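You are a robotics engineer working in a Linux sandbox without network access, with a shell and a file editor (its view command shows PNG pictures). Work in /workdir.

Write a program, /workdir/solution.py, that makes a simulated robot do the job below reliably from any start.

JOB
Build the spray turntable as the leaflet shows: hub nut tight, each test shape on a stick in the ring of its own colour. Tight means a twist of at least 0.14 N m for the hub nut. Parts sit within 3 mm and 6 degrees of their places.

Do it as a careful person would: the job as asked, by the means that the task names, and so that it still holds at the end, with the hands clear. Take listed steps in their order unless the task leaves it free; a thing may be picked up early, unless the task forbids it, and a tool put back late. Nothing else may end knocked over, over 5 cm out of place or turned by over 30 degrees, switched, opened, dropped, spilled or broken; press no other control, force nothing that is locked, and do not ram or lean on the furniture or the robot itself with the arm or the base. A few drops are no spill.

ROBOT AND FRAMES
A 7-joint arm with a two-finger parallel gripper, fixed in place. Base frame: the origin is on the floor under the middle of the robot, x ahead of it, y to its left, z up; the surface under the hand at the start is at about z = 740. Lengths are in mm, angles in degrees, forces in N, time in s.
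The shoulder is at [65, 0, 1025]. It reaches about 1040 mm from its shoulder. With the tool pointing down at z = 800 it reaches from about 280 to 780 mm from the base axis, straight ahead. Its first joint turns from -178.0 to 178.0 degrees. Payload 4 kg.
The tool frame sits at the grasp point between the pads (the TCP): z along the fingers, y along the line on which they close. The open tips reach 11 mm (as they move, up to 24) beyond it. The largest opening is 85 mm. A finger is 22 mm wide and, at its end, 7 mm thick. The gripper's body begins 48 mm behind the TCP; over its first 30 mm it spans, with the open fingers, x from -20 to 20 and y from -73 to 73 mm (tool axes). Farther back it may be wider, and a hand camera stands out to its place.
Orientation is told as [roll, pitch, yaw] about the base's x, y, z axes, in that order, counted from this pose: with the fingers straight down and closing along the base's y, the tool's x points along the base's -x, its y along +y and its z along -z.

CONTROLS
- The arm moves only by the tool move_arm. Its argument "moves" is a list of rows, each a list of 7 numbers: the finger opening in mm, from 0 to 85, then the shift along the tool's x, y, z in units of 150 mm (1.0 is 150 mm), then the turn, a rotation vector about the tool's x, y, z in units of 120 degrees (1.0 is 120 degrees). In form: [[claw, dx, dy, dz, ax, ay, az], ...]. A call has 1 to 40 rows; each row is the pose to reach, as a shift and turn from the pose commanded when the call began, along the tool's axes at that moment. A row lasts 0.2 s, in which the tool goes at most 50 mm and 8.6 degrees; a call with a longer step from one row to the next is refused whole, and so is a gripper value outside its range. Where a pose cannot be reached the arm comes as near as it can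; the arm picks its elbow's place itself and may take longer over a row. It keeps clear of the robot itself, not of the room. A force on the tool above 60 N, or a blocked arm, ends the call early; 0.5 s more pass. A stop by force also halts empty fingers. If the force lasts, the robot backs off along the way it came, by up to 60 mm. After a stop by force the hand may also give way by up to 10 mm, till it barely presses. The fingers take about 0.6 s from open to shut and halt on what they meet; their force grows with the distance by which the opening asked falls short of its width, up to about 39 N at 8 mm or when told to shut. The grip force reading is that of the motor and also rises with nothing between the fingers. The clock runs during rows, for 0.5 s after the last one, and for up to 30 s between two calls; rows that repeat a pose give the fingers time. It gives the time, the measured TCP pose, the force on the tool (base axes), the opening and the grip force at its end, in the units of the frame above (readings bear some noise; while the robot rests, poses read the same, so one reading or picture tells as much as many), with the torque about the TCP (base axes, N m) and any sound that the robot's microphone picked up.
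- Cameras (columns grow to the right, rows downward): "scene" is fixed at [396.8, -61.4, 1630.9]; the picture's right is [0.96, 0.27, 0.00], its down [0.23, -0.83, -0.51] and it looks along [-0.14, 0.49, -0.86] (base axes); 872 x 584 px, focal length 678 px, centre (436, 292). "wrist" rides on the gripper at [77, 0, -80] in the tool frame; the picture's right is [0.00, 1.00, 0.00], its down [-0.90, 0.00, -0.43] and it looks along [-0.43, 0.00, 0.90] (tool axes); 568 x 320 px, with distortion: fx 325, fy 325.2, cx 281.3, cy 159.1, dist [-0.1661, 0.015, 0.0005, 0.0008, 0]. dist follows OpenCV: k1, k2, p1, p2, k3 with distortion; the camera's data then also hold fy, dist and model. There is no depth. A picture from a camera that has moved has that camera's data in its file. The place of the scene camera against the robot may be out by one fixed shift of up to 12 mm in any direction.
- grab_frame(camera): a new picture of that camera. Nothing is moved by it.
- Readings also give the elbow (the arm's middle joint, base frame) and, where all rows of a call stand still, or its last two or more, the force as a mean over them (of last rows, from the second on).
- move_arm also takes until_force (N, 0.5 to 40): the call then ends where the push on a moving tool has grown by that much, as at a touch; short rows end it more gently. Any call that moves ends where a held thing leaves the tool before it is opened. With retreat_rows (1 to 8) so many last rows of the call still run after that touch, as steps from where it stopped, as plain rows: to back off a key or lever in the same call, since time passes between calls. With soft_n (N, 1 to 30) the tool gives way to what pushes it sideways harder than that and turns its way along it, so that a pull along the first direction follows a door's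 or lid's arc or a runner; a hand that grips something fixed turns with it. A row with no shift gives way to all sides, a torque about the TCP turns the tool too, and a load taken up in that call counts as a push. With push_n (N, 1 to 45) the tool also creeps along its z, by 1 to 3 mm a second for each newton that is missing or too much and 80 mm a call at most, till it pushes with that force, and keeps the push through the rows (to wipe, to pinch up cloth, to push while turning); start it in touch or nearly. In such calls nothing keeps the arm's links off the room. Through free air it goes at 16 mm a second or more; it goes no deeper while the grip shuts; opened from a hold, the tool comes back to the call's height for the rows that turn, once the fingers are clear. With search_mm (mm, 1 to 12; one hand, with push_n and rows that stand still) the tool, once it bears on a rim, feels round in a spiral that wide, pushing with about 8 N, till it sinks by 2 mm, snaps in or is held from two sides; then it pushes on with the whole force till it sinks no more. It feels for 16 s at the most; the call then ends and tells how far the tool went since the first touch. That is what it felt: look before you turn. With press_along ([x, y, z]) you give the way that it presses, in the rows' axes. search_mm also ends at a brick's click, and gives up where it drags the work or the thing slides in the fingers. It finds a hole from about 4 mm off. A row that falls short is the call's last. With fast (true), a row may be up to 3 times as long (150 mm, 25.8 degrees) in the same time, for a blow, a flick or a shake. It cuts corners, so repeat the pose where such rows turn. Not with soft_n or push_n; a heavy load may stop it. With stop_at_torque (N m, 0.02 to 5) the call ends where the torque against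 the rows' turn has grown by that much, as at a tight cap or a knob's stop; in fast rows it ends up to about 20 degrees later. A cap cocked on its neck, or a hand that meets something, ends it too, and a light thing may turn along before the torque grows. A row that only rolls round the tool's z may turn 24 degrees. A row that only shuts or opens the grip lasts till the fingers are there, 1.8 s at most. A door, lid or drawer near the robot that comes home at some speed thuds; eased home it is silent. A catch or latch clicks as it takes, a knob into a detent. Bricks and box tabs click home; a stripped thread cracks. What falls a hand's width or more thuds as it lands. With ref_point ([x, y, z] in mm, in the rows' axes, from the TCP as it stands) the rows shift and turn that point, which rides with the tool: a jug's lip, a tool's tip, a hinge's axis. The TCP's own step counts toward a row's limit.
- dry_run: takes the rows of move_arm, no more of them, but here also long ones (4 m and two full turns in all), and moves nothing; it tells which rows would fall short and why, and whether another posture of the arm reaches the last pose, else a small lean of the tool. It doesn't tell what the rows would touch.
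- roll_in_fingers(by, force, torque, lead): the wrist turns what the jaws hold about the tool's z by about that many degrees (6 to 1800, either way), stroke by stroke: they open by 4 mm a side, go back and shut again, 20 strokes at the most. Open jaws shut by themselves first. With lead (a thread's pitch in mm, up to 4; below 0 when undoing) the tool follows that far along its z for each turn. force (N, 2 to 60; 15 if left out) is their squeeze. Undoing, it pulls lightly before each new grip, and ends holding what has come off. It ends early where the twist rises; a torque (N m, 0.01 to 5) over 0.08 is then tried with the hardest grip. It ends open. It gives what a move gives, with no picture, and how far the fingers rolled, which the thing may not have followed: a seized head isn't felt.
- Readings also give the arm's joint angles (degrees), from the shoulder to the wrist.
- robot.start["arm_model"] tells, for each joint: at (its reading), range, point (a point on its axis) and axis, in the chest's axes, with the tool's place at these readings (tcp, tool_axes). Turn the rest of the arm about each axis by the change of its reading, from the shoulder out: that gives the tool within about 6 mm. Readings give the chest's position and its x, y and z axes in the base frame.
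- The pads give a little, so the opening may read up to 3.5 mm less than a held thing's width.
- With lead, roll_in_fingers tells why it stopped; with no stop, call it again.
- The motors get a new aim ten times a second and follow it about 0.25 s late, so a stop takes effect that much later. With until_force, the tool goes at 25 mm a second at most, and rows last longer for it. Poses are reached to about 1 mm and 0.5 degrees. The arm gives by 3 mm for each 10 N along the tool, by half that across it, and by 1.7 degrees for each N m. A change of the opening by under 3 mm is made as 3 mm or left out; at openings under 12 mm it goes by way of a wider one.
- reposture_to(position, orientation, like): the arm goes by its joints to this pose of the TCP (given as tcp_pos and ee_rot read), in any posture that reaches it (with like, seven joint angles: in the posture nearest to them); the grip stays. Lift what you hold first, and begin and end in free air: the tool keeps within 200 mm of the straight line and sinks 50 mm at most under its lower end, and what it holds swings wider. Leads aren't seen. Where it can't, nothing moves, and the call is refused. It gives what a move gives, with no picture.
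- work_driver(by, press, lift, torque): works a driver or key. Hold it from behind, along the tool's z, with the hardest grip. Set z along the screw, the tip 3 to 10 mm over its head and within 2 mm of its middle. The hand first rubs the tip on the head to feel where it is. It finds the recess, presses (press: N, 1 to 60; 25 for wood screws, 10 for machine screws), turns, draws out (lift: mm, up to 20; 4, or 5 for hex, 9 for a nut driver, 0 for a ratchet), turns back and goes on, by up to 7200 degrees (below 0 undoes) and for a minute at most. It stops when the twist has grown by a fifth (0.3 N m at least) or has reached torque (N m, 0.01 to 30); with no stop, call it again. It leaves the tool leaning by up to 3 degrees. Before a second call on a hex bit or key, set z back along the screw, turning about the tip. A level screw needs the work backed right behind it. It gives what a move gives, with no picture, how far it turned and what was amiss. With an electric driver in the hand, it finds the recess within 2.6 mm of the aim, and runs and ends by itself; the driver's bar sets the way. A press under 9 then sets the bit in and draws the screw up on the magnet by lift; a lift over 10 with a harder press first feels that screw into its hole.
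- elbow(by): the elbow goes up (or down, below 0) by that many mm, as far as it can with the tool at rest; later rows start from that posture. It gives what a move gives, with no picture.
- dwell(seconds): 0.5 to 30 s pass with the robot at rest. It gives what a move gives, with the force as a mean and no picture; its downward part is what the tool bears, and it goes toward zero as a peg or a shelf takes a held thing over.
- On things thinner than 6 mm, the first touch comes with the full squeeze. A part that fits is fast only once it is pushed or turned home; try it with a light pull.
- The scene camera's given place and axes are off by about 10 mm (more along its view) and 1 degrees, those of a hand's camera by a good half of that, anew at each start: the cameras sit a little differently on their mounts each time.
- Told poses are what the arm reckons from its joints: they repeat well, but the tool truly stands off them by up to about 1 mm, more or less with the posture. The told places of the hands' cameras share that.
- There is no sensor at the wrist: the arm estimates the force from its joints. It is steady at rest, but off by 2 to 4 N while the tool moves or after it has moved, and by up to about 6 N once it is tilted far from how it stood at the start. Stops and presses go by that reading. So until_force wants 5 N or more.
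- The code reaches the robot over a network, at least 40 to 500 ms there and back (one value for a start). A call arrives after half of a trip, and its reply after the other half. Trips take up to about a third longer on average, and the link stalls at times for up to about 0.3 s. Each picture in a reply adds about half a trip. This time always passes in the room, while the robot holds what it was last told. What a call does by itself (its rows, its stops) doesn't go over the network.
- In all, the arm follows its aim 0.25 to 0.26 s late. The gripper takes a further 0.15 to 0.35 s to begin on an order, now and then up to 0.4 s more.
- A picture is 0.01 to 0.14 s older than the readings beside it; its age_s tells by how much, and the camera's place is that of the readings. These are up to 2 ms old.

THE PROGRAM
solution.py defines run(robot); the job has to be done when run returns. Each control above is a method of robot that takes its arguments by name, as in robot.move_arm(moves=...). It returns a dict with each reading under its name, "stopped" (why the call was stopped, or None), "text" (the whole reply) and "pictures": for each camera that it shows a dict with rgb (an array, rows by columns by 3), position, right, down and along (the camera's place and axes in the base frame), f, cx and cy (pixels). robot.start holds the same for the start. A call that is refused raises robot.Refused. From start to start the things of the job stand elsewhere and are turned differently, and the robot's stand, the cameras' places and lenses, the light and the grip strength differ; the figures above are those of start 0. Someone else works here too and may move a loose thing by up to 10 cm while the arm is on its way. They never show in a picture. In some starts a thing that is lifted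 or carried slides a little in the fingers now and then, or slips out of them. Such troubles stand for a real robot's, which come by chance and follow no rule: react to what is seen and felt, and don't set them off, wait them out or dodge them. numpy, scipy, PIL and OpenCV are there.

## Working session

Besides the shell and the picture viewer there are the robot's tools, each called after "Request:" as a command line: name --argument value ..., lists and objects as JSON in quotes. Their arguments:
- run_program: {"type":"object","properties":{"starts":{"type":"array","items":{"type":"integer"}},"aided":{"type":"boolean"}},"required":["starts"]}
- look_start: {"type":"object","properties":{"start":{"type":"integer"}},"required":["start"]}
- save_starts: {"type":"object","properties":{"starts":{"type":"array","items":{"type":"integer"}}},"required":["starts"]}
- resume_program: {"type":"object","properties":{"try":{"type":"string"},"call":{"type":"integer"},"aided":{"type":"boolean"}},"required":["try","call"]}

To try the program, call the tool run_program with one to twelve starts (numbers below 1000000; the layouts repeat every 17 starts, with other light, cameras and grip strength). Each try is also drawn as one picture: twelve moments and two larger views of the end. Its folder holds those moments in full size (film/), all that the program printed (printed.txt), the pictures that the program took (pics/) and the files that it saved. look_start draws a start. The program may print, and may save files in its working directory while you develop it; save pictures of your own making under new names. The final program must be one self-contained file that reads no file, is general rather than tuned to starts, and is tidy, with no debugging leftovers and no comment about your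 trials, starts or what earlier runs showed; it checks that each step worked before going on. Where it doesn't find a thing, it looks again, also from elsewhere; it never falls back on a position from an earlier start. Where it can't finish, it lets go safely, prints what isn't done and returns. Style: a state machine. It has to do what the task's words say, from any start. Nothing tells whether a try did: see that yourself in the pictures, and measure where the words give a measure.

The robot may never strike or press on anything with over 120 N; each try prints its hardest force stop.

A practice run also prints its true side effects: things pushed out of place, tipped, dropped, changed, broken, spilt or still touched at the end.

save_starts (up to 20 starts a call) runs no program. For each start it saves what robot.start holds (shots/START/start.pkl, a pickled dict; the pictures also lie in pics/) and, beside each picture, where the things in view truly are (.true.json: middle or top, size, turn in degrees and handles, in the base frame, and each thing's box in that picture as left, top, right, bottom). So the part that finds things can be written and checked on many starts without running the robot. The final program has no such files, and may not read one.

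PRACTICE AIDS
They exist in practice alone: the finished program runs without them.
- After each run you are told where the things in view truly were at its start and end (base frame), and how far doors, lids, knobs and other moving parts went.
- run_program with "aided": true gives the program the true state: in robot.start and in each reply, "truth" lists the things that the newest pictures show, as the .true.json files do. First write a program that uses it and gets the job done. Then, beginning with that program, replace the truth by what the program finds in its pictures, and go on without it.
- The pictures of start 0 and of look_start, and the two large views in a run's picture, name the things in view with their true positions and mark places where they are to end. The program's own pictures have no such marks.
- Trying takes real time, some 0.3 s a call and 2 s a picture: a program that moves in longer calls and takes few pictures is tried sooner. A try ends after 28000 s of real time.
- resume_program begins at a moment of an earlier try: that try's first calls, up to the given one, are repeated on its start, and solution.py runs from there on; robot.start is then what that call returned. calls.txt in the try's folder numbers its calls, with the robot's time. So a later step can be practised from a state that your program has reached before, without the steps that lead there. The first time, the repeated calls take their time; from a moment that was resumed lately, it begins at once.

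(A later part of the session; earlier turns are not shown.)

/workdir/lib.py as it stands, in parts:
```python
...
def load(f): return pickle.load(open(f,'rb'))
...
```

View /tmp/ends050.png

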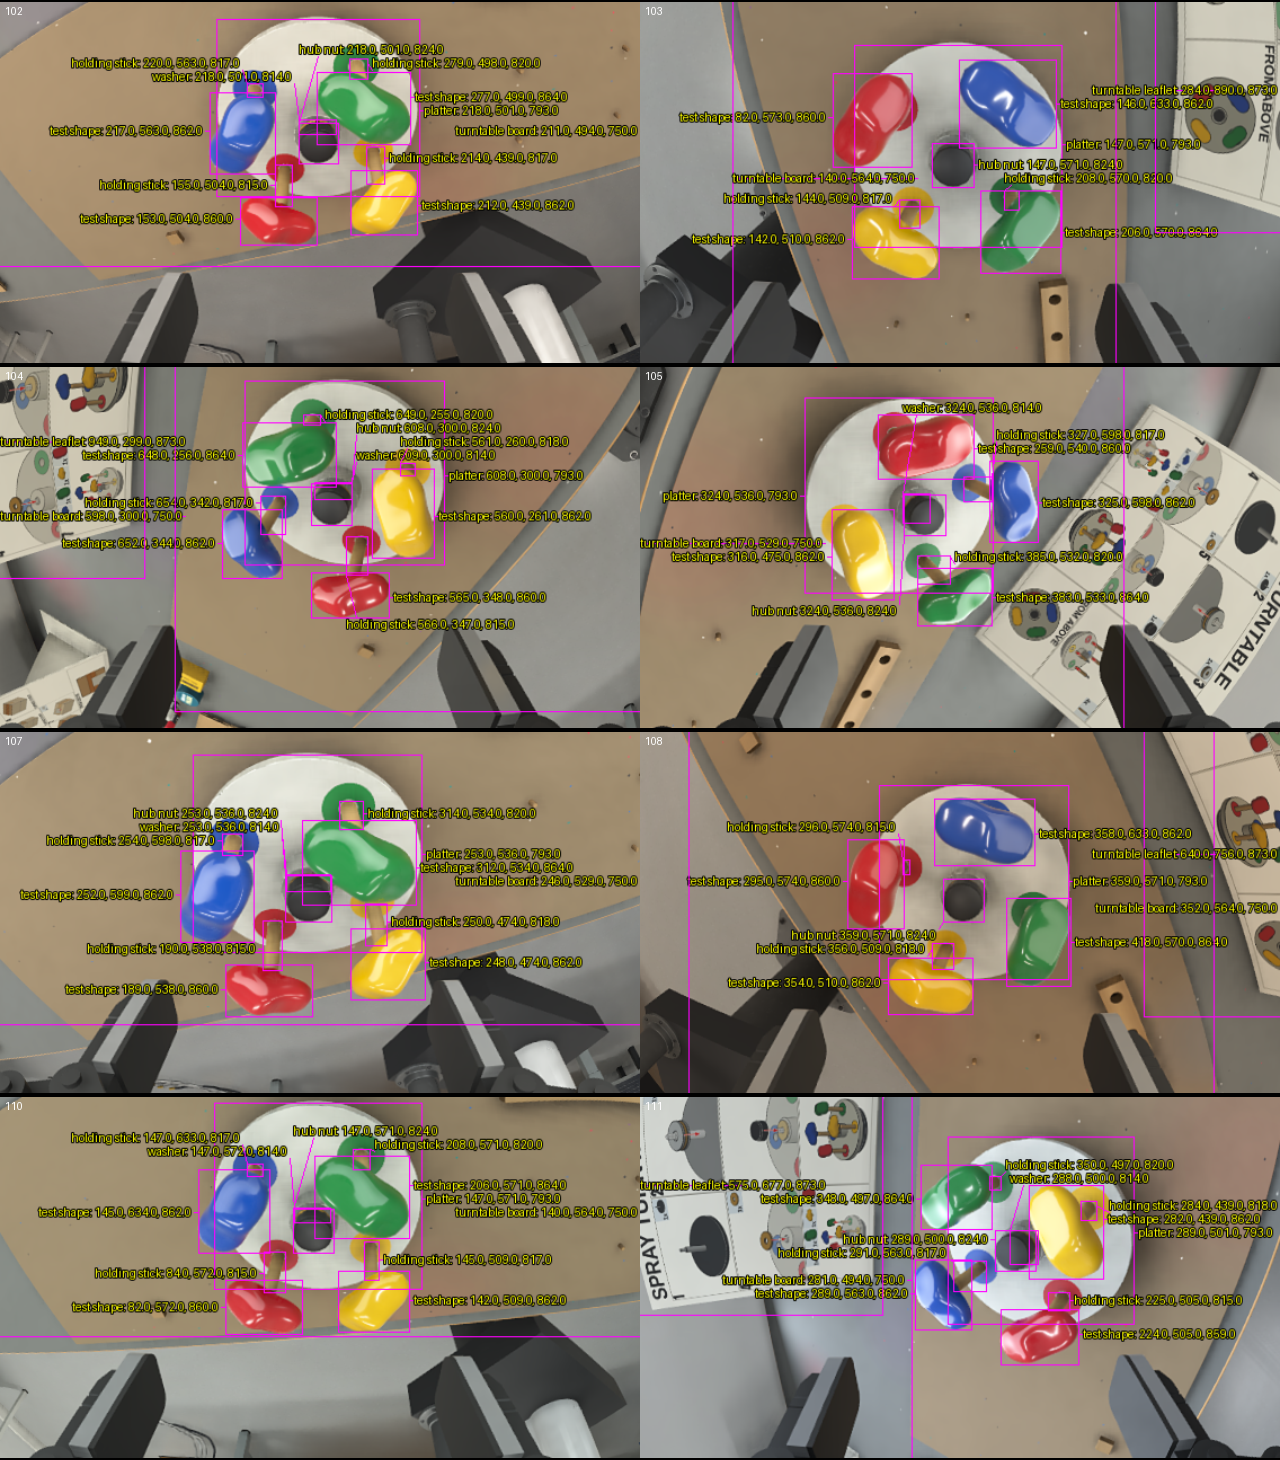

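Request:
run_program --starts '[112,113,114,115,116,117,118,5003,70011,900001]' --aided false

```text
start 112: the program ran to its end; ended at 1390 s after 482 calls; force stops 0; side effects: none; picture: runs/051_start112/film.png
truly, at the start (base frame, mm): thrust bearing middle [265.0, 631.0, 752.0], turned 32.0 degrees; platter middle [111.0, 795.0, 764.0], turned 162.0 degrees; washer middle [67.0, 612.0, 755.0], turned -45.0 degrees; holding stick middle [513.0, 460.0, 785.0], turned -45.0 degrees; test shape middle [690.0, 372.0, 763.0], turned -81.0 degrees; holding stick middle [552.0, 421.0, 785.0], turned -45.0 degrees; test shape middle [640.0, 446.0, 763.0], turned 69.0 degrees; holding stick middle [591.0, 382.0, 785.0], turned -45.0 degrees; test shape middle [498.0, 277.0, 763.0], turned -106.0 degrees; holding stick middle [630.0, 343.0, 785.0], turned -45.0 degrees; test shape middle [531.0, 549.0, 763.0], turned -56.0 degrees; hub nut middle [16.0, 590.0, 754.0], turned 10.0 degrees; turntable board middle [317.0, 529.0, 750.0], turned -45.0 degrees; turntable foot middle [324.0, 536.0, 786.0], turned -45.0 degrees; ink middle [730.0, 243.0, 777.0], turned -45.0 degrees
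truly, at the end (base frame, mm): platter middle [324.0, 536.0, 793.0], turned -48.0 degrees; washer middle [324.0, 536.0, 814.0], turned -161.0 degrees; holding stick middle [385.0, 532.0, 820.0], turned -19.0 degrees; test shape middle [259.0, 540.0, 860.0], turned -93.0 degrees; holding stick middle [327.0, 598.0, 817.0], turned -19.0 degrees; test shape middle [316.0, 474.0, 862.0], turned -3.0 degrees; holding stick middle [261.0, 540.0, 815.0], turned -1.0 degrees; test shape middle [383.0, 533.0, 864.0], turned 87.0 degrees; holding stick middle [319.0, 474.0, 818.0], turned -13.0 degrees; test shape middle [325.0, 598.0, 862.0], turned 177.0 degrees; hub nut middle [324.0, 536.0, 824.0], turned -26.0 degrees; turntable board middle [317.0, 529.0, 750.0], turned -45.0 degrees
truly, parts that move: brown carton right bottom flap turns from 90 (shut) to 0 (open) degrees: -0 at the start, -0 to -0 on the way, -0 at the end; brown carton right wall turns from 90 (shut) to 0 (open) degrees: 2 at the start, 2 to 2 on the way, 2 at the end
thrust bearing: the fingers did not get hold of it
The turntable is built: the nut took 0.26 N m, the shapes sit within 1.8 mm and 2.5 degrees.

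start 113: the program ran to its end; ended at 1299 s after 461 calls; force stops 0; side effects: none; picture: runs/051_start113/film.png
truly, at the start (base frame, mm): thrust bearing middle [319.0, 439.0, 751.0], turned 2.0 degrees; platter middle [535.0, 539.0, 764.0], turned -97.0 degrees; washer middle [380.0, 585.0, 755.0], turned -90.0 degrees; holding stick middle [588.0, 163.0, 785.0], turned -90.0 degrees; test shape middle [650.0, 199.0, 763.0], turned 33.0 degrees; holding stick middle [588.0, 108.0, 785.0], turned -90.0 degrees; test shape middle [401.0, 219.0, 763.0], turned 88.0 degrees; holding stick middle [588.0, 53.0, 785.0], turned -90.0 degrees; test shape middle [473.0, -67.0, 763.0], turned 67.0 degrees; holding stick middle [588.0, -2.0, 785.0], turned -90.0 degrees; test shape middle [424.0, 65.0, 763.0], turned -75.0 degrees; hub nut middle [364.0, 715.0, 754.0], turned 98.0 degrees; turntable foot middle [508.0, 350.0, 786.0], turned -90.0 degrees; turntable board middle [498.0, 350.0, 750.0], turned -90.0 degrees; turntable leaflet middle [810.0, 310.0, 873.0], turned -90.0 degrees
truly, at the end (base frame, mm): platter middle [508.0, 350.0, 793.0], turned -93.0 degrees; washer middle [508.0, 351.0, 814.0], turned 150.0 degrees; holding stick middle [549.0, 305.0, 820.0], turned -75.0 degrees; test shape middle [464.0, 398.0, 860.0], turned -137.0 degrees; holding stick middle [553.0, 393.0, 817.0], turned -61.0 degrees; test shape middle [460.0, 311.0, 862.0], turned -47.0 degrees; holding stick middle [465.0, 397.0, 815.0], turned -48.0 degrees; test shape middle [548.0, 307.0, 864.0], turned 43.0 degrees; holding stick middle [461.0, 310.0, 817.0], turned -48.0 degrees; test shape middle [552.0, 394.0, 862.0], turned 133.0 degrees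; hub nut middle [508.0, 350.0, 824.0], turned 15.0 degrees; turntable board middle [498.0, 350.0, 750.0], turned -90.0 degrees; turntable leaflet middle [810.0, 310.0, 873.0], turned -90.0 degrees
truly, parts that move: brown carton right wall turns from 90 (shut) to 0 (open) degrees: 2 at the start, 2 to 2 on the way, 2 at the end
The turntable is built: the nut took 0.26 N m, the shapes sit within 1.0 mm and 2.7 degrees.

start 114: the program ran to its end; ended at 1379 s after 471 calls; force stops 0; side effects: none; picture: runs/051_start114/film.png
truly, at the start (base frame, mm): thrust bearing middle [451.0, 692.0, 752.0], turned -6.0 degrees; platter middle [641.0, 539.0, 764.0], turned 21.0 degrees; washer middle [480.0, 535.0, 755.0], turned -90.0 degrees; holding stick middle [688.0, 112.0, 785.0], turned -90.0 degrees; test shape middle [542.0, -129.0, 757.0], turned -118.0 degrees; holding stick middle [688.0, 57.0, 785.0], turned -90.0 degrees; test shape middle [714.0, 176.0, 763.0], turned -29.0 degrees; holding stick middle [688.0, 2.0, 785.0], turned -90.0 degrees; test shape middle [576.0, 111.0, 763.0], turned 14.0 degrees; holding stick middle [688.0, -53.0, 785.0], turned -90.0 degrees; test shape middle [525.0, 37.0, 763.0], turned 138.0 degrees; hub nut middle [488.0, 372.0, 754.0], turned 91.0 degrees; turntable foot middle [608.0, 300.0, 786.0], turned -90.0 degrees; turntable board middle [598.0, 300.0, 750.0], turned -90.0 degrees
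truly, at the end (base frame, mm): platter middle [608.0, 300.0, 793.0], turned -94.0 degrees; washer middle [608.0, 300.0, 814.0], turned 132.0 degrees; holding stick middle [648.0, 254.0, 820.0], turned -81.0 degrees; test shape middle [565.0, 348.0, 860.0], turned -139.0 degrees; holding stick middle [654.0, 341.0, 817.0], turned -63.0 degrees; test shape middle [559.0, 261.0, 862.0], turned -49.0 degrees; holding stick middle [566.0, 347.0, 815.0], turned -63.0 degrees; test shape middle [647.0, 256.0, 864.0], turned 43.0 degrees; holding stick middle [561.0, 260.0, 817.0], turned -62.0 degrees; test shape middle [652.0, 343.0, 862.0], turned 131.0 degrees; hub nut middle [608.0, 300.0, 824.0], turned 87.0 degrees; turntable board middle [598.0, 300.0, 750.0], turned -90.0 degrees; turntable leaflet middle [919.0, 389.0, 873.0], turned -84.0 degrees
truly, parts that move: brown carton right bottom flap turns from 90 (shut) to 0 (open) degrees: -0 at the start, -0 to -0 on the way, -0 at the end; brown carton right wall turns from 90 (shut) to 0 (open) degrees: 2 at the start, 2 to 2 on the way, 2 at the end
The turntable is built: the nut took 0.26 N m, the shapes sit within 1.2 mm and 1.1 degrees.

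start 115: the program ran to its end; ended at 1356 s after 478 calls; force stops 0; side effects: none; picture: runs/051_start115/film.png
truly, at the start (base frame, mm): thrust bearing middle [305.0, 349.0, 752.0], turned -22.0 degrees; platter middle [182.0, 731.0, 764.0], turned -154.0 degrees; washer middle [67.0, 612.0, 755.0], turned -45.0 degrees; holding stick middle [513.0, 460.0, 785.0], turned -45.0 degrees; test shape middle [650.0, 416.0, 763.0], turned -50.0 degrees; holding stick middle [552.0, 421.0, 785.0], turned -45.0 degrees; test shape middle [564.0, 508.0, 763.0], turned 17.0 degrees; holding stick middle [591.0, 382.0, 785.0], turned -45.0 degrees; test shape middle [442.0, 262.0, 763.0], turned -140.0 degrees; holding stick middle [630.0, 343.0, 785.0], turned -45.0 degrees; test shape middle [701.0, 345.0, 763.0], turned -47.0 degrees; hub nut middle [233.0, 478.0, 754.0], turned 130.0 degrees; ink middle [730.0, 243.0, 777.0], turned -45.0 degrees; turntable board middle [317.0, 529.0, 750.0], turned -45.0 degrees; turntable foot middle [324.0, 536.0, 786.0], turned -45.0 degrees; thinner middle [783.0, 197.0, 777.0], turned -45.0 degrees
truly, at the end (base frame, mm): platter middle [324.0, 536.0, 793.0], turned -49.0 degrees; washer middle [324.0, 536.0, 814.0], turned 114.0 degrees; holding stick middle [385.0, 531.0, 820.0], turned -22.0 degrees; test shape middle [259.0, 542.0, 859.0], turned -94.0 degrees; holding stick middle [328.0, 598.0, 817.0], turned -22.0 degrees; test shape middle [315.0, 475.0, 862.0], turned -4.0 degrees; holding stick middle [261.0, 541.0, 815.0], turned -6.0 degrees; test shape middle [383.0, 532.0, 864.0], turned 86.0 degrees; holding stick middle [318.0, 474.0, 818.0], turned -19.0 degrees; test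 shape middle [326.0, 599.0, 862.0], turned 176.0 degrees; hub nut middle [324.0, 536.0, 824.0], turned 114.0 degrees; turntable foot middle [324.0, 536.0, 786.0], turned -45.0 degrees; turntable board middle [317.0, 529.0, 750.0], turned -45.0 degrees
truly, parts that move: brown carton right bottom flap turns from 90 (shut) to 0 (open) degrees: -0 at the start, -0 to -0 on the way, -0 at the end; brown carton right wall turns from 90 (shut) to 0 (open) degrees: 2 at the start, 2 to 2 on the way, 2 at the end
The turntable is built: the nut took 0.26 N m, the shapes sit within 1.7 mm and 2.2 degrees.

start 116: the program ran to its end; ended at 1919 s after 589 calls; force stops 0; side effects: none; picture: runs/051_start116/film.png
truly, at the start (base frame, mm): thrust bearing middle [114.0, 513.0, 752.0], turned -165.0 degrees; platter middle [110.0, 712.0, 764.0], turned -43.0 degrees; washer middle [-4.0, 612.0, 755.0], turned -45.0 degrees; holding stick middle [442.0, 460.0, 785.0], turned -45.0 degrees; test shape middle [427.0, 530.0, 763.0], turned 12.0 degrees; holding stick middle [481.0, 421.0, 785.0], turned -45.0 degrees; test shape middle [449.0, 199.0, 763.0], turned -112.0 degrees; holding stick middle [520.0, 382.0, 785.0], turned -45.0 degrees; test shape middle [594.0, 246.0, 757.0], turned -154.0 degrees; holding stick middle [559.0, 343.0, 785.0], turned -45.0 degrees; test shape middle [583.0, 458.0, 757.0], turned 82.0 degrees; hub nut middle [-97.0, 655.0, 754.0], turned -45.0 degrees; folded white t-shirt middle [716.0, -5.0, 771.0], turned -44.0 degrees; folded white t-shirt middle [720.0, 5.0, 750.0], turned -46.0 degrees; ink middle [660.0, 243.0, 777.0], turned -45.0 degrees; thinner middle [713.0, 197.0, 777.0], turned -45.0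 degrees
truly, at the end (base frame, mm): platter middle [253.0, 536.0, 793.0], turned -48.0 degrees; washer middle [253.0, 536.0, 814.0], turned 100.0 degrees; holding stick middle [314.0, 533.0, 820.0], turned -33.0 degrees; test shape middle [189.0, 540.0, 860.0], turned -93.0 degrees; holding stick middle [256.0, 598.0, 817.0], turned -17.0 degrees; test shape middle [247.0, 474.0, 862.0], turned -3.0 degrees; holding stick middle [190.0, 540.0, 815.0], turned -17.0 degrees; test shape middle [312.0, 533.0, 864.0], turned 87.0 degrees; holding stick middle [249.0, 474.0, 817.0], turned -3.0 degrees; test shape middle [254.0, 599.0, 862.0], turned 177.0 degrees; hub nut middle [253.0, 536.0, 824.0], turned -80.0 degrees; turntable board middle [246.0, 529.0, 750.0], turned -45.0 degrees; turntable leaflet middle [463.0, 727.0, 873.0], turned -44.0 degrees
thrust bearing: the fingers did not get hold of it
green shape: there is no way to its place
The turntable is built: the nut took 0.26 N m, the shapes sit within 0.9 mm and 2.1 degrees.

start 117: the program ran to its end; ended at 1400 s after 510 calls; force stops 0; side effects: none; picture: runs/051_start117/film.png
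truly, at the start (base frame, mm): thrust bearing middle [136.0, 392.0, 752.0], turned -31.0 degrees; platter middle [94.0, 844.0, 764.0], turned -137.0 degrees; washer middle [-4.0, 612.0, 755.0], turned -45.0 degrees; holding stick middle [442.0, 460.0, 785.0], turned -45.0 degrees; test shape middle [329.0, 400.0, 763.0], turned 56.0 degrees; holding stick middle [481.0, 421.0, 785.0], turned -45.0 degrees; test shape middle [567.0, 263.0, 763.0], turned -122.0 degrees; holding stick middle [520.0, 382.0, 785.0], turned -45.0 degrees; test shape middle [588.0, 424.0, 763.0], turned 157.0 degrees; holding stick middle [559.0, 343.0, 785.0], turned -45.0 degrees; test shape middle [400.0, 258.0, 763.0], turned -87.0 degrees; hub nut middle [-5.0, 750.0, 754.0], turned -14.0 degrees; turntable foot middle [253.0, 536.0, 786.0], turned -45.0 degrees; turntable board middle [246.0, 529.0, 750.0], turned -45.0 degrees
truly, at the end (base frame, mm): platter middle [253.0, 536.0, 793.0], turned -48.0 degrees; washer middle [253.0, 537.0, 814.0], turned 135.0 degrees; holding stick middle [314.0, 533.0, 820.0], turned -20.0 degrees; test shape middle [188.0, 540.0, 860.0], turned -93.0 degrees; holding stick middle [256.0, 598.0, 817.0], turned -16.0 degrees; test shape middle [246.0, 474.0, 862.0], turned -3.0 degrees; holding stick middle [190.0, 540.0, 815.0], turned -3.0 degrees; test shape middle [313.0, 533.0, 864.0], turned 87.0 degrees; holding stick middle [248.0, 474.0, 817.0], turned -3.0 degrees; test shape middle [254.0, 598.0, 862.0], turned 177.0 degrees; hub nut middle [253.0, 536.0, 824.0], turned -70.0 degrees; turntable foot middle [253.0, 536.0, 786.0], turned -45.0 degrees; turntable board middle [246.0, 529.0, 750.0], turned -45.0 degrees; turntable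 leaflet middle [442.0, 839.0, 873.0], turned -50.0 degrees
The turntable is built: the nut took 0.26 N m, the shapes sit within 1.1 mm and 2.8 degrees.

start 118: the program ran to its end; ended at 1348 s after 440 calls; force stops 0; side effects: none; picture: runs/051_start118/film.png
truly, at the start (base frame, mm): thrust bearing middle [190.0, 349.0, 752.0], turned -77.0 degrees; platter middle [-28.0, 791.0, 764.0], turned -62.0 degrees; washer middle [-74.0, 612.0, 755.0], turned -45.0 degrees; holding stick middle [372.0, 460.0, 785.0], turned -45.0 degrees; test shape middle [404.0, 168.0, 763.0], turned 114.0 degrees; holding stick middle [410.0, 421.0, 785.0], turned -45.0 degrees; test shape middle [281.0, 431.0, 763.0], turned -168.0 degrees; holding stick middle [449.0, 382.0, 785.0], turned -45.0 degrees; test shape middle [480.0, 442.0, 763.0], turned 155.0 degrees; holding stick middle [488.0, 343.0, 785.0], turned -45.0 degrees; test shape middle [515.0, 254.0, 757.0], turned 98.0 degrees; hub nut middle [68.0, 465.0, 754.0], turned 124.0 degrees; turntable foot middle [182.0, 536.0, 786.0], turned -45.0 degrees; turntable board middle [175.0, 529.0, 750.0], turned -45.0 degrees
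truly, at the end (base frame, mm): platter middle [183.0, 536.0, 793.0], turned -49.0 degrees; washer middle [182.0, 536.0, 814.0], turned -170.0 degrees; holding stick middle [243.0, 532.0, 820.0], turned -34.0 degrees; test shape middle [118.0, 541.0, 860.0], turned -93.0 degrees; holding stick middle [186.0, 598.0, 817.0], turned -22.0 degrees; test shape middle [175.0, 475.0, 862.0], turned -4.0 degrees; holding stick middle [119.0, 541.0, 815.0], turned -4.0 degrees; test shape middle [241.0, 533.0, 864.0], turned 87.0 degrees; holding stick middle [177.0, 475.0, 818.0], turned -43.0 degrees; test shape middle [184.0, 599.0, 862.0], turned 176.0 degrees; hub nut middle [182.0, 536.0, 824.0], turned 100.0 degrees; turntable foot middle [182.0, 536.0, 786.0], turned -45.0 degrees; turntable board middle [175.0, 529.0, 750.0], turned -45.0 degrees; turntable leaflet middle [385.0, 821.0, 873.0], turned -57.0 degrees
The turntable is built: the nut took 0.26 N m, the shapes sit within 0.9 mm and 1.5 degrees.

start 5003: the program ran to its end; ended at 1384 s after 479 calls; force stops 0; side effects: none; picture: runs/051_start5003/film.png
truly, at the start (base frame, mm): thrust bearing middle [121.0, 579.0, 752.0], turned 0.0 degrees; platter middle [39.0, 776.0, 764.0], turned 137.0 degrees; washer middle [-4.0, 612.0, 755.0], turned -45.0 degrees; holding stick middle [442.0, 460.0, 785.0], turned -45.0 degrees; test shape middle [513.0, 178.0, 757.0], turned 127.0 degrees; holding stick middle [481.0, 421.0, 785.0], turned -45.0 degrees; test shape middle [476.0, 332.0, 763.0], turned -13.0 degrees; holding stick middle [520.0, 382.0, 785.0], turned -45.0 degrees; test shape middle [286.0, 404.0, 763.0], turned -123.0 degrees; holding stick middle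 [559.0, 343.0, 785.0], turned -45.0 degrees; test shape middle [361.0, 343.0, 763.0], turned 101.0 degrees; hub nut middle [-148.0, 694.0, 754.0], turned 156.0 degrees; ink middle [660.0, 243.0, 777.0], turned -45.0 degrees; thinner middle [713.0, 197.0, 777.0], turned -45.0 degrees
truly, at the end (base frame, mm): platter middle [254.0, 536.0, 793.0], turned -47.0 degrees; washer middle [254.0, 535.0, 814.0], turned -129.0 degrees; holding stick middle [315.0, 534.0, 820.0], turned -30.0 degrees; test shape middle [189.0, 538.0, 860.0], turned -91.0 degrees; holding stick middle [254.0, 598.0, 817.0], turned -18.0 degrees; test shape middle [249.0, 474.0, 862.0], turned -1.0 degrees; holding stick middle [191.0, 538.0, 815.0], turned -17.0 degrees; test shape middle [313.0, 535.0, 864.0], turned 88.0 degrees; holding stick middle [250.0, 474.0, 818.0], turned -1.0 degrees; test shape middle [252.0, 598.0, 862.0], turned 179.0 degrees; hub nut middle [254.0, 536.0, 824.0], turned -174.0 degrees; turntable board middle [246.0, 529.0, 750.0], turned -45.0 degrees; turntable leaflet middle [521.0, 768.0, 873.0], turned -47.0 degrees
truly, parts that move: brown carton right bottom flap turns from 90 (shut) to 0 (open) degrees: -0 at the start, -0 to -0 on the way, -0 at the end; brown carton right wall turns from 90 (shut) to 0 (open) degrees: 2 at the start, 2 to 2 on the way, 2 at the end
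The turntable is built: the nut took 0.26 N m, the shapes sit within 1.3 mm and 2.0 degrees.

start 70011: the program ran to its end; ended at 1368 s after 488 calls; force stops 0; side effects: none; picture: runs/051_start70011/film.png
truly, at the start (base frame, mm): thrust bearing middle [121.0, 579.0, 752.0], turned 0.0 degrees; platter middle [39.0, 776.0, 764.0], turned 137.0 degrees; washer middle [-4.0, 612.0, 755.0], turned -45.0 degrees; holding stick middle [442.0, 460.0, 785.0], turned -45.0 degrees; test shape middle [513.0, 178.0, 757.0], turned 127.0 degrees; holding stick middle [481.0, 421.0, 785.0], turned -45.0 degrees; test shape middle [476.0, 332.0, 763.0], turned -13.0 degrees; holding stick middle [520.0, 382.0, 785.0], turned -45.0 degrees; test shape middle [286.0, 404.0, 763.0], turned -123.0 degrees; holding stick middle [559.0, 343.0, 785.0], turned -45.0 degrees; test shape middle [361.0, 343.0, 763.0], turned 101.0 degrees; hub nut middle [-148.0, 694.0, 754.0], turned 156.0 degrees; ink middle [660.0, 243.0, 777.0], turned -45.0 degrees; thinner middle [713.0, 197.0, 777.0], turned -45.0 degrees; folded white t-shirt middle [716.0, -5.0, 771.0], turned -44.0 degrees; folded white t-shirt middle [720.0, 5.0, 750.0], turned -46.0 degrees
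truly, at the end (base frame, mm): platter middle [253.0, 536.0, 793.0], turned -48.0 degrees; washer middle [254.0, 536.0, 814.0], turned 99.0 degrees; holding stick middle [314.0, 533.0, 820.0], turned -18.0 degrees; test shape middle [188.0, 539.0, 860.0], turned -92.0 degrees; holding stick middle [256.0, 598.0, 817.0], turned -16.0 degrees; test shape middle [247.0, 474.0, 862.0], turned -3.0 degrees; holding stick middle [190.0, 539.0, 815.0], turned -16.0 degrees; test shape middle [313.0, 533.0, 864.0], turned 87.0 degrees; holding stick middle [248.0, 474.0, 818.0], turned -2.0 degrees; test shape middle [254.0, 598.0, 862.0], turned 177.0 degrees; hub nut middle [253.0, 536.0, 824.0], turned -126.0 degrees; turntable board middle [246.0, 529.0, 750.0], turned -45.0 degrees; turntable leaflet middle [521.0, 768.0, 873.0], turned -47.0 degrees
truly, parts that move: brown carton right bottom flap turns from 90 (shut) to 0 (open) degrees: -0 at the start, -0 to -0 on the way, -0 at the end; brown carton right wall turns from 90 (shut) to 0 (open) degrees: 2 at the start, 2 to 2 on the way, 2 at the end
thrust bearing: the fingers did not get hold of it
The turntable is built: the nut took 0.26 N m, the shapes sit within 1.2 mm and 2.4 degrees.

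start 900001: the program ran to its end; ended at 1547 s after 509 calls; force stops 0; side effects: none; picture: runs/051_start900001/film.png
truly, at the start (base frame, mm): thrust bearing middle [470.0, 644.0, 752.0], turned 109.0 degrees; platter middle [665.0, 723.0, 764.0], turned 88.0 degrees; washer middle [480.0, 585.0, 755.0], turned -90.0 degrees; holding stick middle [688.0, 163.0, 785.0], turned -90.0 degrees; test shape middle [627.0, -23.0, 763.0], turned 38.0 degrees; holding stick middle [688.0, 108.0, 785.0], turned -90.0 degrees; test shape middle [588.0, 81.0, 763.0], turned -174.0 degrees; holding stick middle [688.0, 53.0, 785.0], turned -90.0 degrees; test shape middle [629.0, 174.0, 763.0], turned -64.0 degrees; holding stick middle [688.0, -2.0, 785.0], turned -90.0 degrees; test shape middle [766.0, 78.0, 763.0], turned 26.0 degrees; hub nut middle [552.0, 485.0, 754.0], turned -110.0 degrees; turntable foot middle [608.0, 350.0, 786.0], turned -90.0 degrees; turntable board middle [598.0, 350.0, 750.0], turned -90.0 degrees
truly, at the end (base frame, mm): platter middle [608.0, 350.0, 793.0], turned -83.0 degrees; washer middle [609.0, 350.0, 814.0], turned 141.0 degrees; holding stick middle [656.0, 312.0, 820.0], turned -61.0 degrees; test shape middle [557.0, 390.0, 859.0], turned -128.0 degrees; holding stick middle [646.0, 399.0, 818.0], turned -172.0 degrees; test shape middle [567.0, 303.0, 862.0], turned -38.0 degrees; holding stick middle [558.0, 389.0, 815.0], turned -51.0 degrees; test shape middle [655.0, 313.0, 865.0], turned 52.0 degrees; holding stick middle [569.0, 302.0, 817.0], turned -38.0 degrees; test shape middle [644.0, 400.0, 862.0], turned 143.0 degrees; hub nut middle [608.0, 350.0, 824.0], turned -129.0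 degrees; turntable board middle [598.0, 350.0, 750.0], turned -90.0 degrees; turntable leaflet middle [952.0, 262.0, 873.0], turned -95.0 degrees
truly, parts that move: brown carton right top flap turns from 90 (shut) to 0 (open) degrees: -0 at the start, -0 to -0 on the way, -0 at the end
The turntable is built: the nut took 0.26 N m, the shapes sit within 0.9 mm and 3.1 degrees.
```

```bash
cd /workdir; python3 - <<'E'
from PIL import Image, ImageDraw
S=[112,113,114,115,117,118,5003,70011,900001,116]
W=Image.new('RGB',(1280,5*365))
for i,s in enumerate(S):
    im=Image.open(f'runs/051_start{s}/film.png').crop((640,617,1280,982))
    ImageDraw.Draw(im).text((5,5),str(s),fill=(255,255,255))
    W.paste(im,((i%2)*640,(i//2)*365))
W.save('/tmp/ends051.png')
E
for s in 112 116 70011; do echo == $s; sed -n 36,60p runs/051_start$s/calls.txt | tr '\n' ';'; echo; ls runs/051_start$s/pics | grep png | head -40 | tr '\n' ' '; echo; done
```

```text
== 112
36 109.2 s move_arm;37 109.3 s grab_frame;38 114.9 s move_arm;39 117.8 s move_arm;40 117.9 s grab_frame;41 120.2 s move_arm;42 125.8 s move_arm;43 125.9 s grab_frame;44 128.5 s move_arm;45 130.5 s move_arm;46 132.8 s move_arm;47 133.8 s move_arm;48 136.1 s move_arm;49 140.9 s move_arm;50 141.0 s grab_frame;51 144.4 s move_arm;52 144.5 s grab_frame;53 147.9 s move_arm;54 147.9 s grab_frame;55 151.4 s move_arm;56 151.4 s grab_frame;57 154.2 s move_arm;58 154.3 s grab_frame;59 157.9 s move_arm;60 158.0 s grab_frame;
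000_scene.png 000_wrist.png 001_scene.png 004_wrist.png 006_wrist.png 009_wrist.png 011_wrist.png 017_wrist.png 021_wrist.png 024_wrist.png 026_wrist.png 029_wrist.png 031_wrist.png 034_wrist.png 036_wrist.png 039_wrist.png 041_wrist.png 044_wrist.png 048_wrist.png 052_wrist.png 056_wrist.png 065_wrist.png 067_wrist.png 069_wrist.png 072_wrist.png 074_wrist.png 076_wrist.png 079_wrist.png 081_wrist.png 084_wrist.png 086_wrist.png 091_wrist.png 096_wrist.png 102_wrist.png 112_wrist.png 114_wrist.png 118_wrist.png 120_wrist.png 122_wrist.png 125_wrist.png 
== 116
36 128.0 s grab_frame;37 133.8 s move_arm;38 134.2 s grab_frame;39 136.4 s elbow;40 142.3 s move_arm;41 145.6 s move_arm;42 146.0 s grab_frame;43 148.9 s move_arm;44 154.4 s move_arm;45 154.8 s grab_frame;46 158.2 s move_arm;47 160.5 s move_arm;48 162.9 s move_arm;49 164.3 s move_arm;50 166.9 s move_arm;51 171.9 s move_arm;52 172.4 s grab_frame;53 176.2 s move_arm;54 176.6 s grab_frame;55 180.5 s move_arm;56 180.8 s grab_frame;57 184.7 s move_arm;58 185.0 s grab_frame;59 188.4 s move_arm;60 188.9 s grab_frame;
000_scene.png 000_wrist.png 001_scene.png 008_wrist.png 010_wrist.png 013_wrist.png 018_wrist.png 022_wrist.png 025_wrist.png 028_wrist.png 030_wrist.png 033_wrist.png 035_wrist.png 038_wrist.png 041_wrist.png 043_wrist.png 046_wrist.png 049_wrist.png 051_wrist.png 057_wrist.png 061_wrist.png 070_wrist.png 072_wrist.png 074_wrist.png 077_wrist.png 079_wrist.png 082_wrist.png 084_wrist.png 086_wrist.png 089_wrist.png 091_wrist.png 096_wrist.png 100_wrist.png 105_wrist.png 115_wrist.png 118_wrist.png 121_wrist.png 123_wrist.png 126_wrist.png 130_wrist.png 
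== 70011
36 106.2 s grab_frame;37 112.0 s move_arm;38 114.9 s move_arm;39 115.0 s grab_frame;40 117.5 s move_arm;41 119.2 s elbow;42 124.4 s move_arm;43 124.5 s grab_frame;44 127.1 s move_arm;45 129.1 s move_arm;46 131.1 s move_arm;47 132.0 s move_arm;48 134.2 s move_arm;49 138.8 s move_arm;50 138.9 s grab_frame;51 142.3 s move_arm;52 142.4 s grab_frame;53 145.8 s move_arm;54 145.9 s grab_frame;55 149.3 s move_arm;56 149.4 s grab_frame;57 152.2 s move_arm;58 152.2 s grab_frame;59 157.9 s move_arm;60 158.0 s grab_frame;
000_scene.png 000_wrist.png 001_scene.png 005_wrist.png 007_wrist.png 010_wrist.png 014_wrist.png 018_wrist.png 021_wrist.png 024_wrist.png 026_wrist.png 029_wrist.png 031_wrist.png 034_wrist.png 036_wrist.png 039_wrist.png 041_wrist.png 044_wrist.png 046_wrist.png 050_wrist.png 055_wrist.png 064_wrist.png 067_wrist.png 069_wrist.png 071_wrist.png 074_wrist.png 076_wrist.png 079_wrist.png 081_wrist.png 084_wrist.png 086_wrist.png 090_wrist.png 095_wrist.png 100_wrist.png 110_wrist.png 113_wrist.png 116_wrist.png 119_wrist.png 122_wrist.png 124_wrist.png 
```

View /tmp/ends051.png

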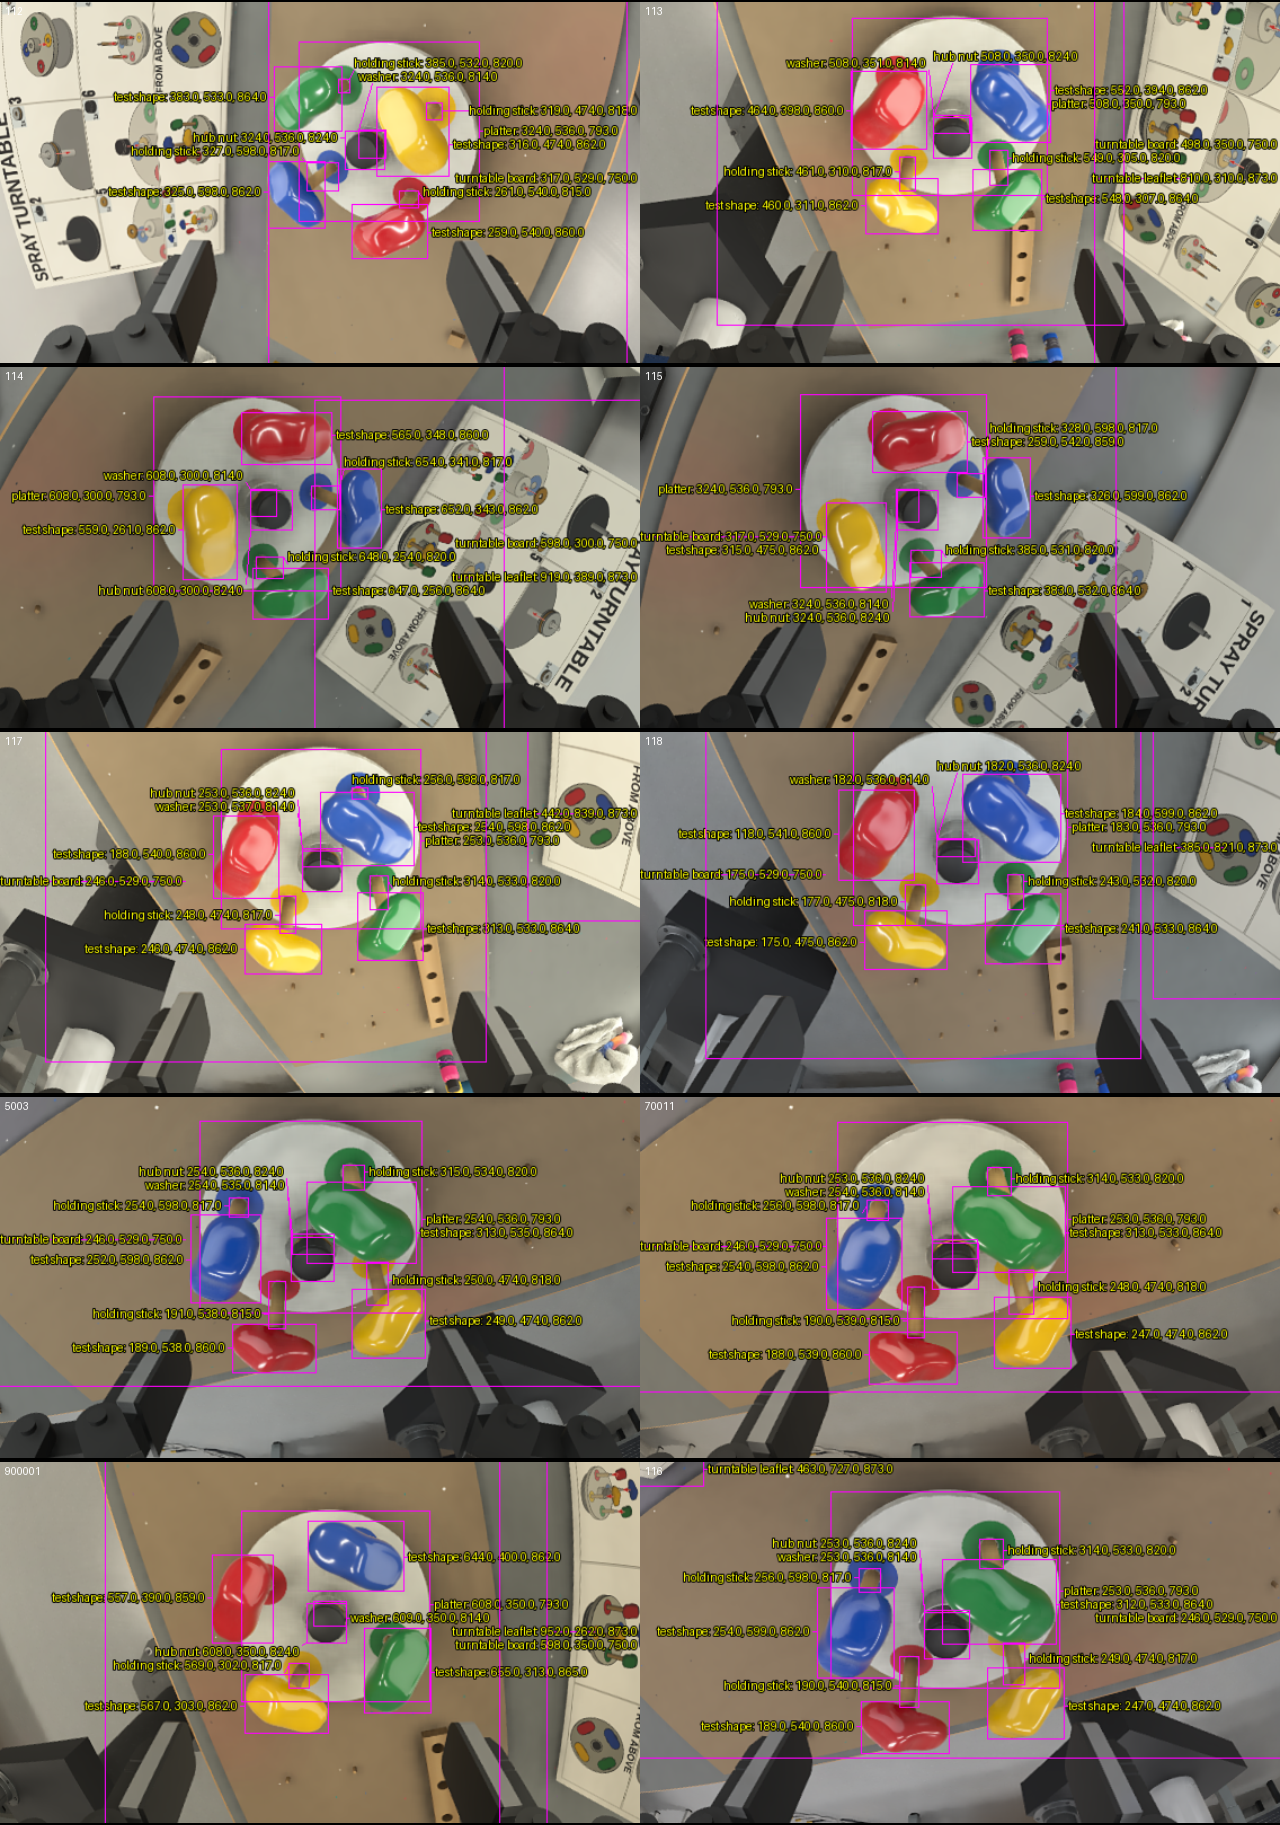

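View /workdir/runs/051_start116/film.png

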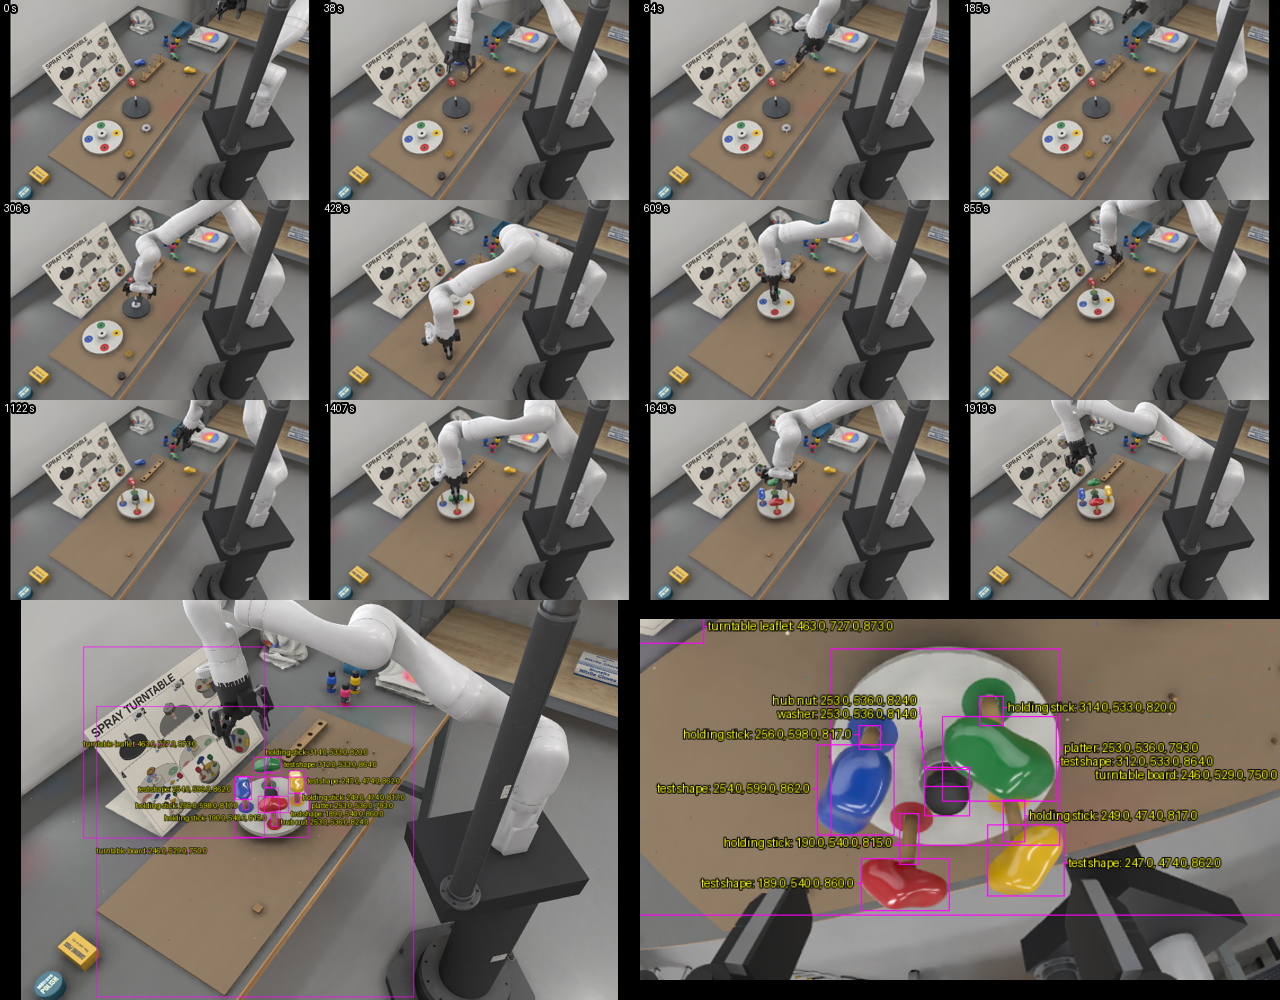

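```bash
cd /workdir; python3 - <<'E'
from PIL import Image, ImageDraw
import json
rows=[('051_start112',[41,44,48,52,56,65,67]),('051_start116',[43,46,49,51,57,61,70]),('051_start70011',[41,44,46,50,55,64,67]),('050_start106',[43,46,49,53,56,67,69])]
w,h=284,160
W=Image.new('RGB',(w*7,h*4))
for r,(d,L) in enumerate(rows):
    for c,n in enumerate(L):
        im=Image.open(f'runs/{d}/pics/{n:03d}_wrist.png').resize((w,h))
        j=json.load(open(f'runs/{d}/pics/{n:03d}_wrist.json'))
        ImageDraw.Draw(im).text((3,3),f"{d[9:]} #{n} {[round(v) for v in j['position']]}",fill=(255,255,0))
        W.paste(im,(c*w,r*h))
W.save('/tmp/miss.png')
E
cat runs/051_start112/pics/048_wrist.json
```

```text
{"position": [166.2, 573.0, 899.7], "right": [0.0832, 0.9087, 0.4093], "down": [0.8429, -0.2833, 0.4576], "along": [0.5317, 0.3069, -0.7893], "f": 325.0, "cx": 281.3, "cy": 159.1, "fy": 325.2, "dist": [-0.1661, 0.015, 0.0005, 0.0008, 0], "model": "radial", "age_s": 0.1}
```

View /tmp/miss.png

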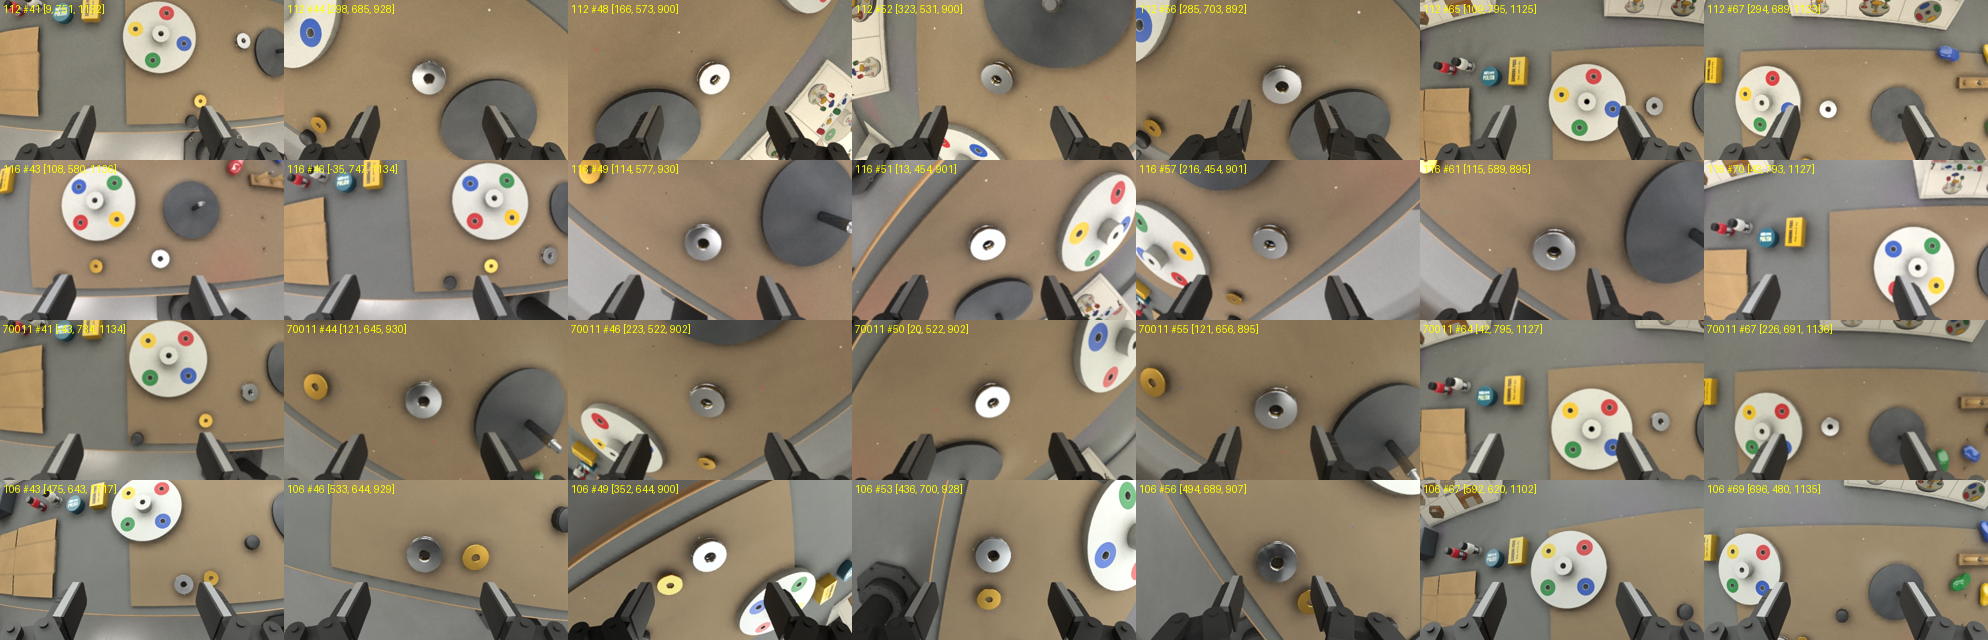

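```bash
cd /workdir; python3 - <<'E'
import json, numpy as np, cv2
def bp(d,n,u,v,z=758):
    j=json.load(open(f'runs/{d}/pics/{n:03d}_wrist.json'))
    K=np.array([[j['f'],0,j['cx']],[0,j['fy'],j['cy']],[0,0,1]])
    x,y=cv2.undistortPoints(np.array([[[u,v]]],float),K,np.array(j['dist'],float))[0,0]
    r=x*np.array(j['right'])+y*np.array(j['down'])+np.array(j['along']); p=np.array(j['position'])
    return (p+r*(z-p[2])/r[2])[:2].round()
def P(c,r,x,y): return (x-284*c)*2,(y-160*r)*2
print('112 hover',bp('051_start112',56,*P(4,0,1281,86)),'after',bp('051_start112',65,*P(5,0,1654,105)),bp('051_start112',67,*P(6,0,1828,109)))
print('116 hover',bp('051_start116',61,*P(5,1,1554,251)))
print('70011 hover',bp('051_start70011',55,*P(4,2,1276,410)),'after',bp('051_start70011',64,*P(5,2,1660,421)),bp('051_start70011',67,*P(6,2,1830,427)))
print('106 hover',bp('050_start106',56,*P(4,3,1276,563)))
from PIL import Image, ImageDraw
rows=[('051_start116',[72,74,77,79]),('050_start106',[67,69,72,74]),('050_start106',[76,79,81,83])]
W=Image.new('RGB',(568*4,320*3))
for r,(d,L) in enumerate(rows):
    for c,n in enumerate(L):
        im=Image.open(f'runs/{d}/pics/{n:03d}_wrist.png').convert('RGB')
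        ImageDraw.Draw(im).text((3,3),f"{d[9:]} #{n}",fill=(255,255,0))
        W.paste(im,(c*568,r*320))
W.resize((1704,720)).save('/tmp/miss2.png')
E
```

```text
112 hover [271. 634.] after [212. 679.] [220. 669.]
116 hover [107. 511.]
70011 hover [120. 580.] after [156. 676.] [155. 672.]
106 hover [471. 650.]
```

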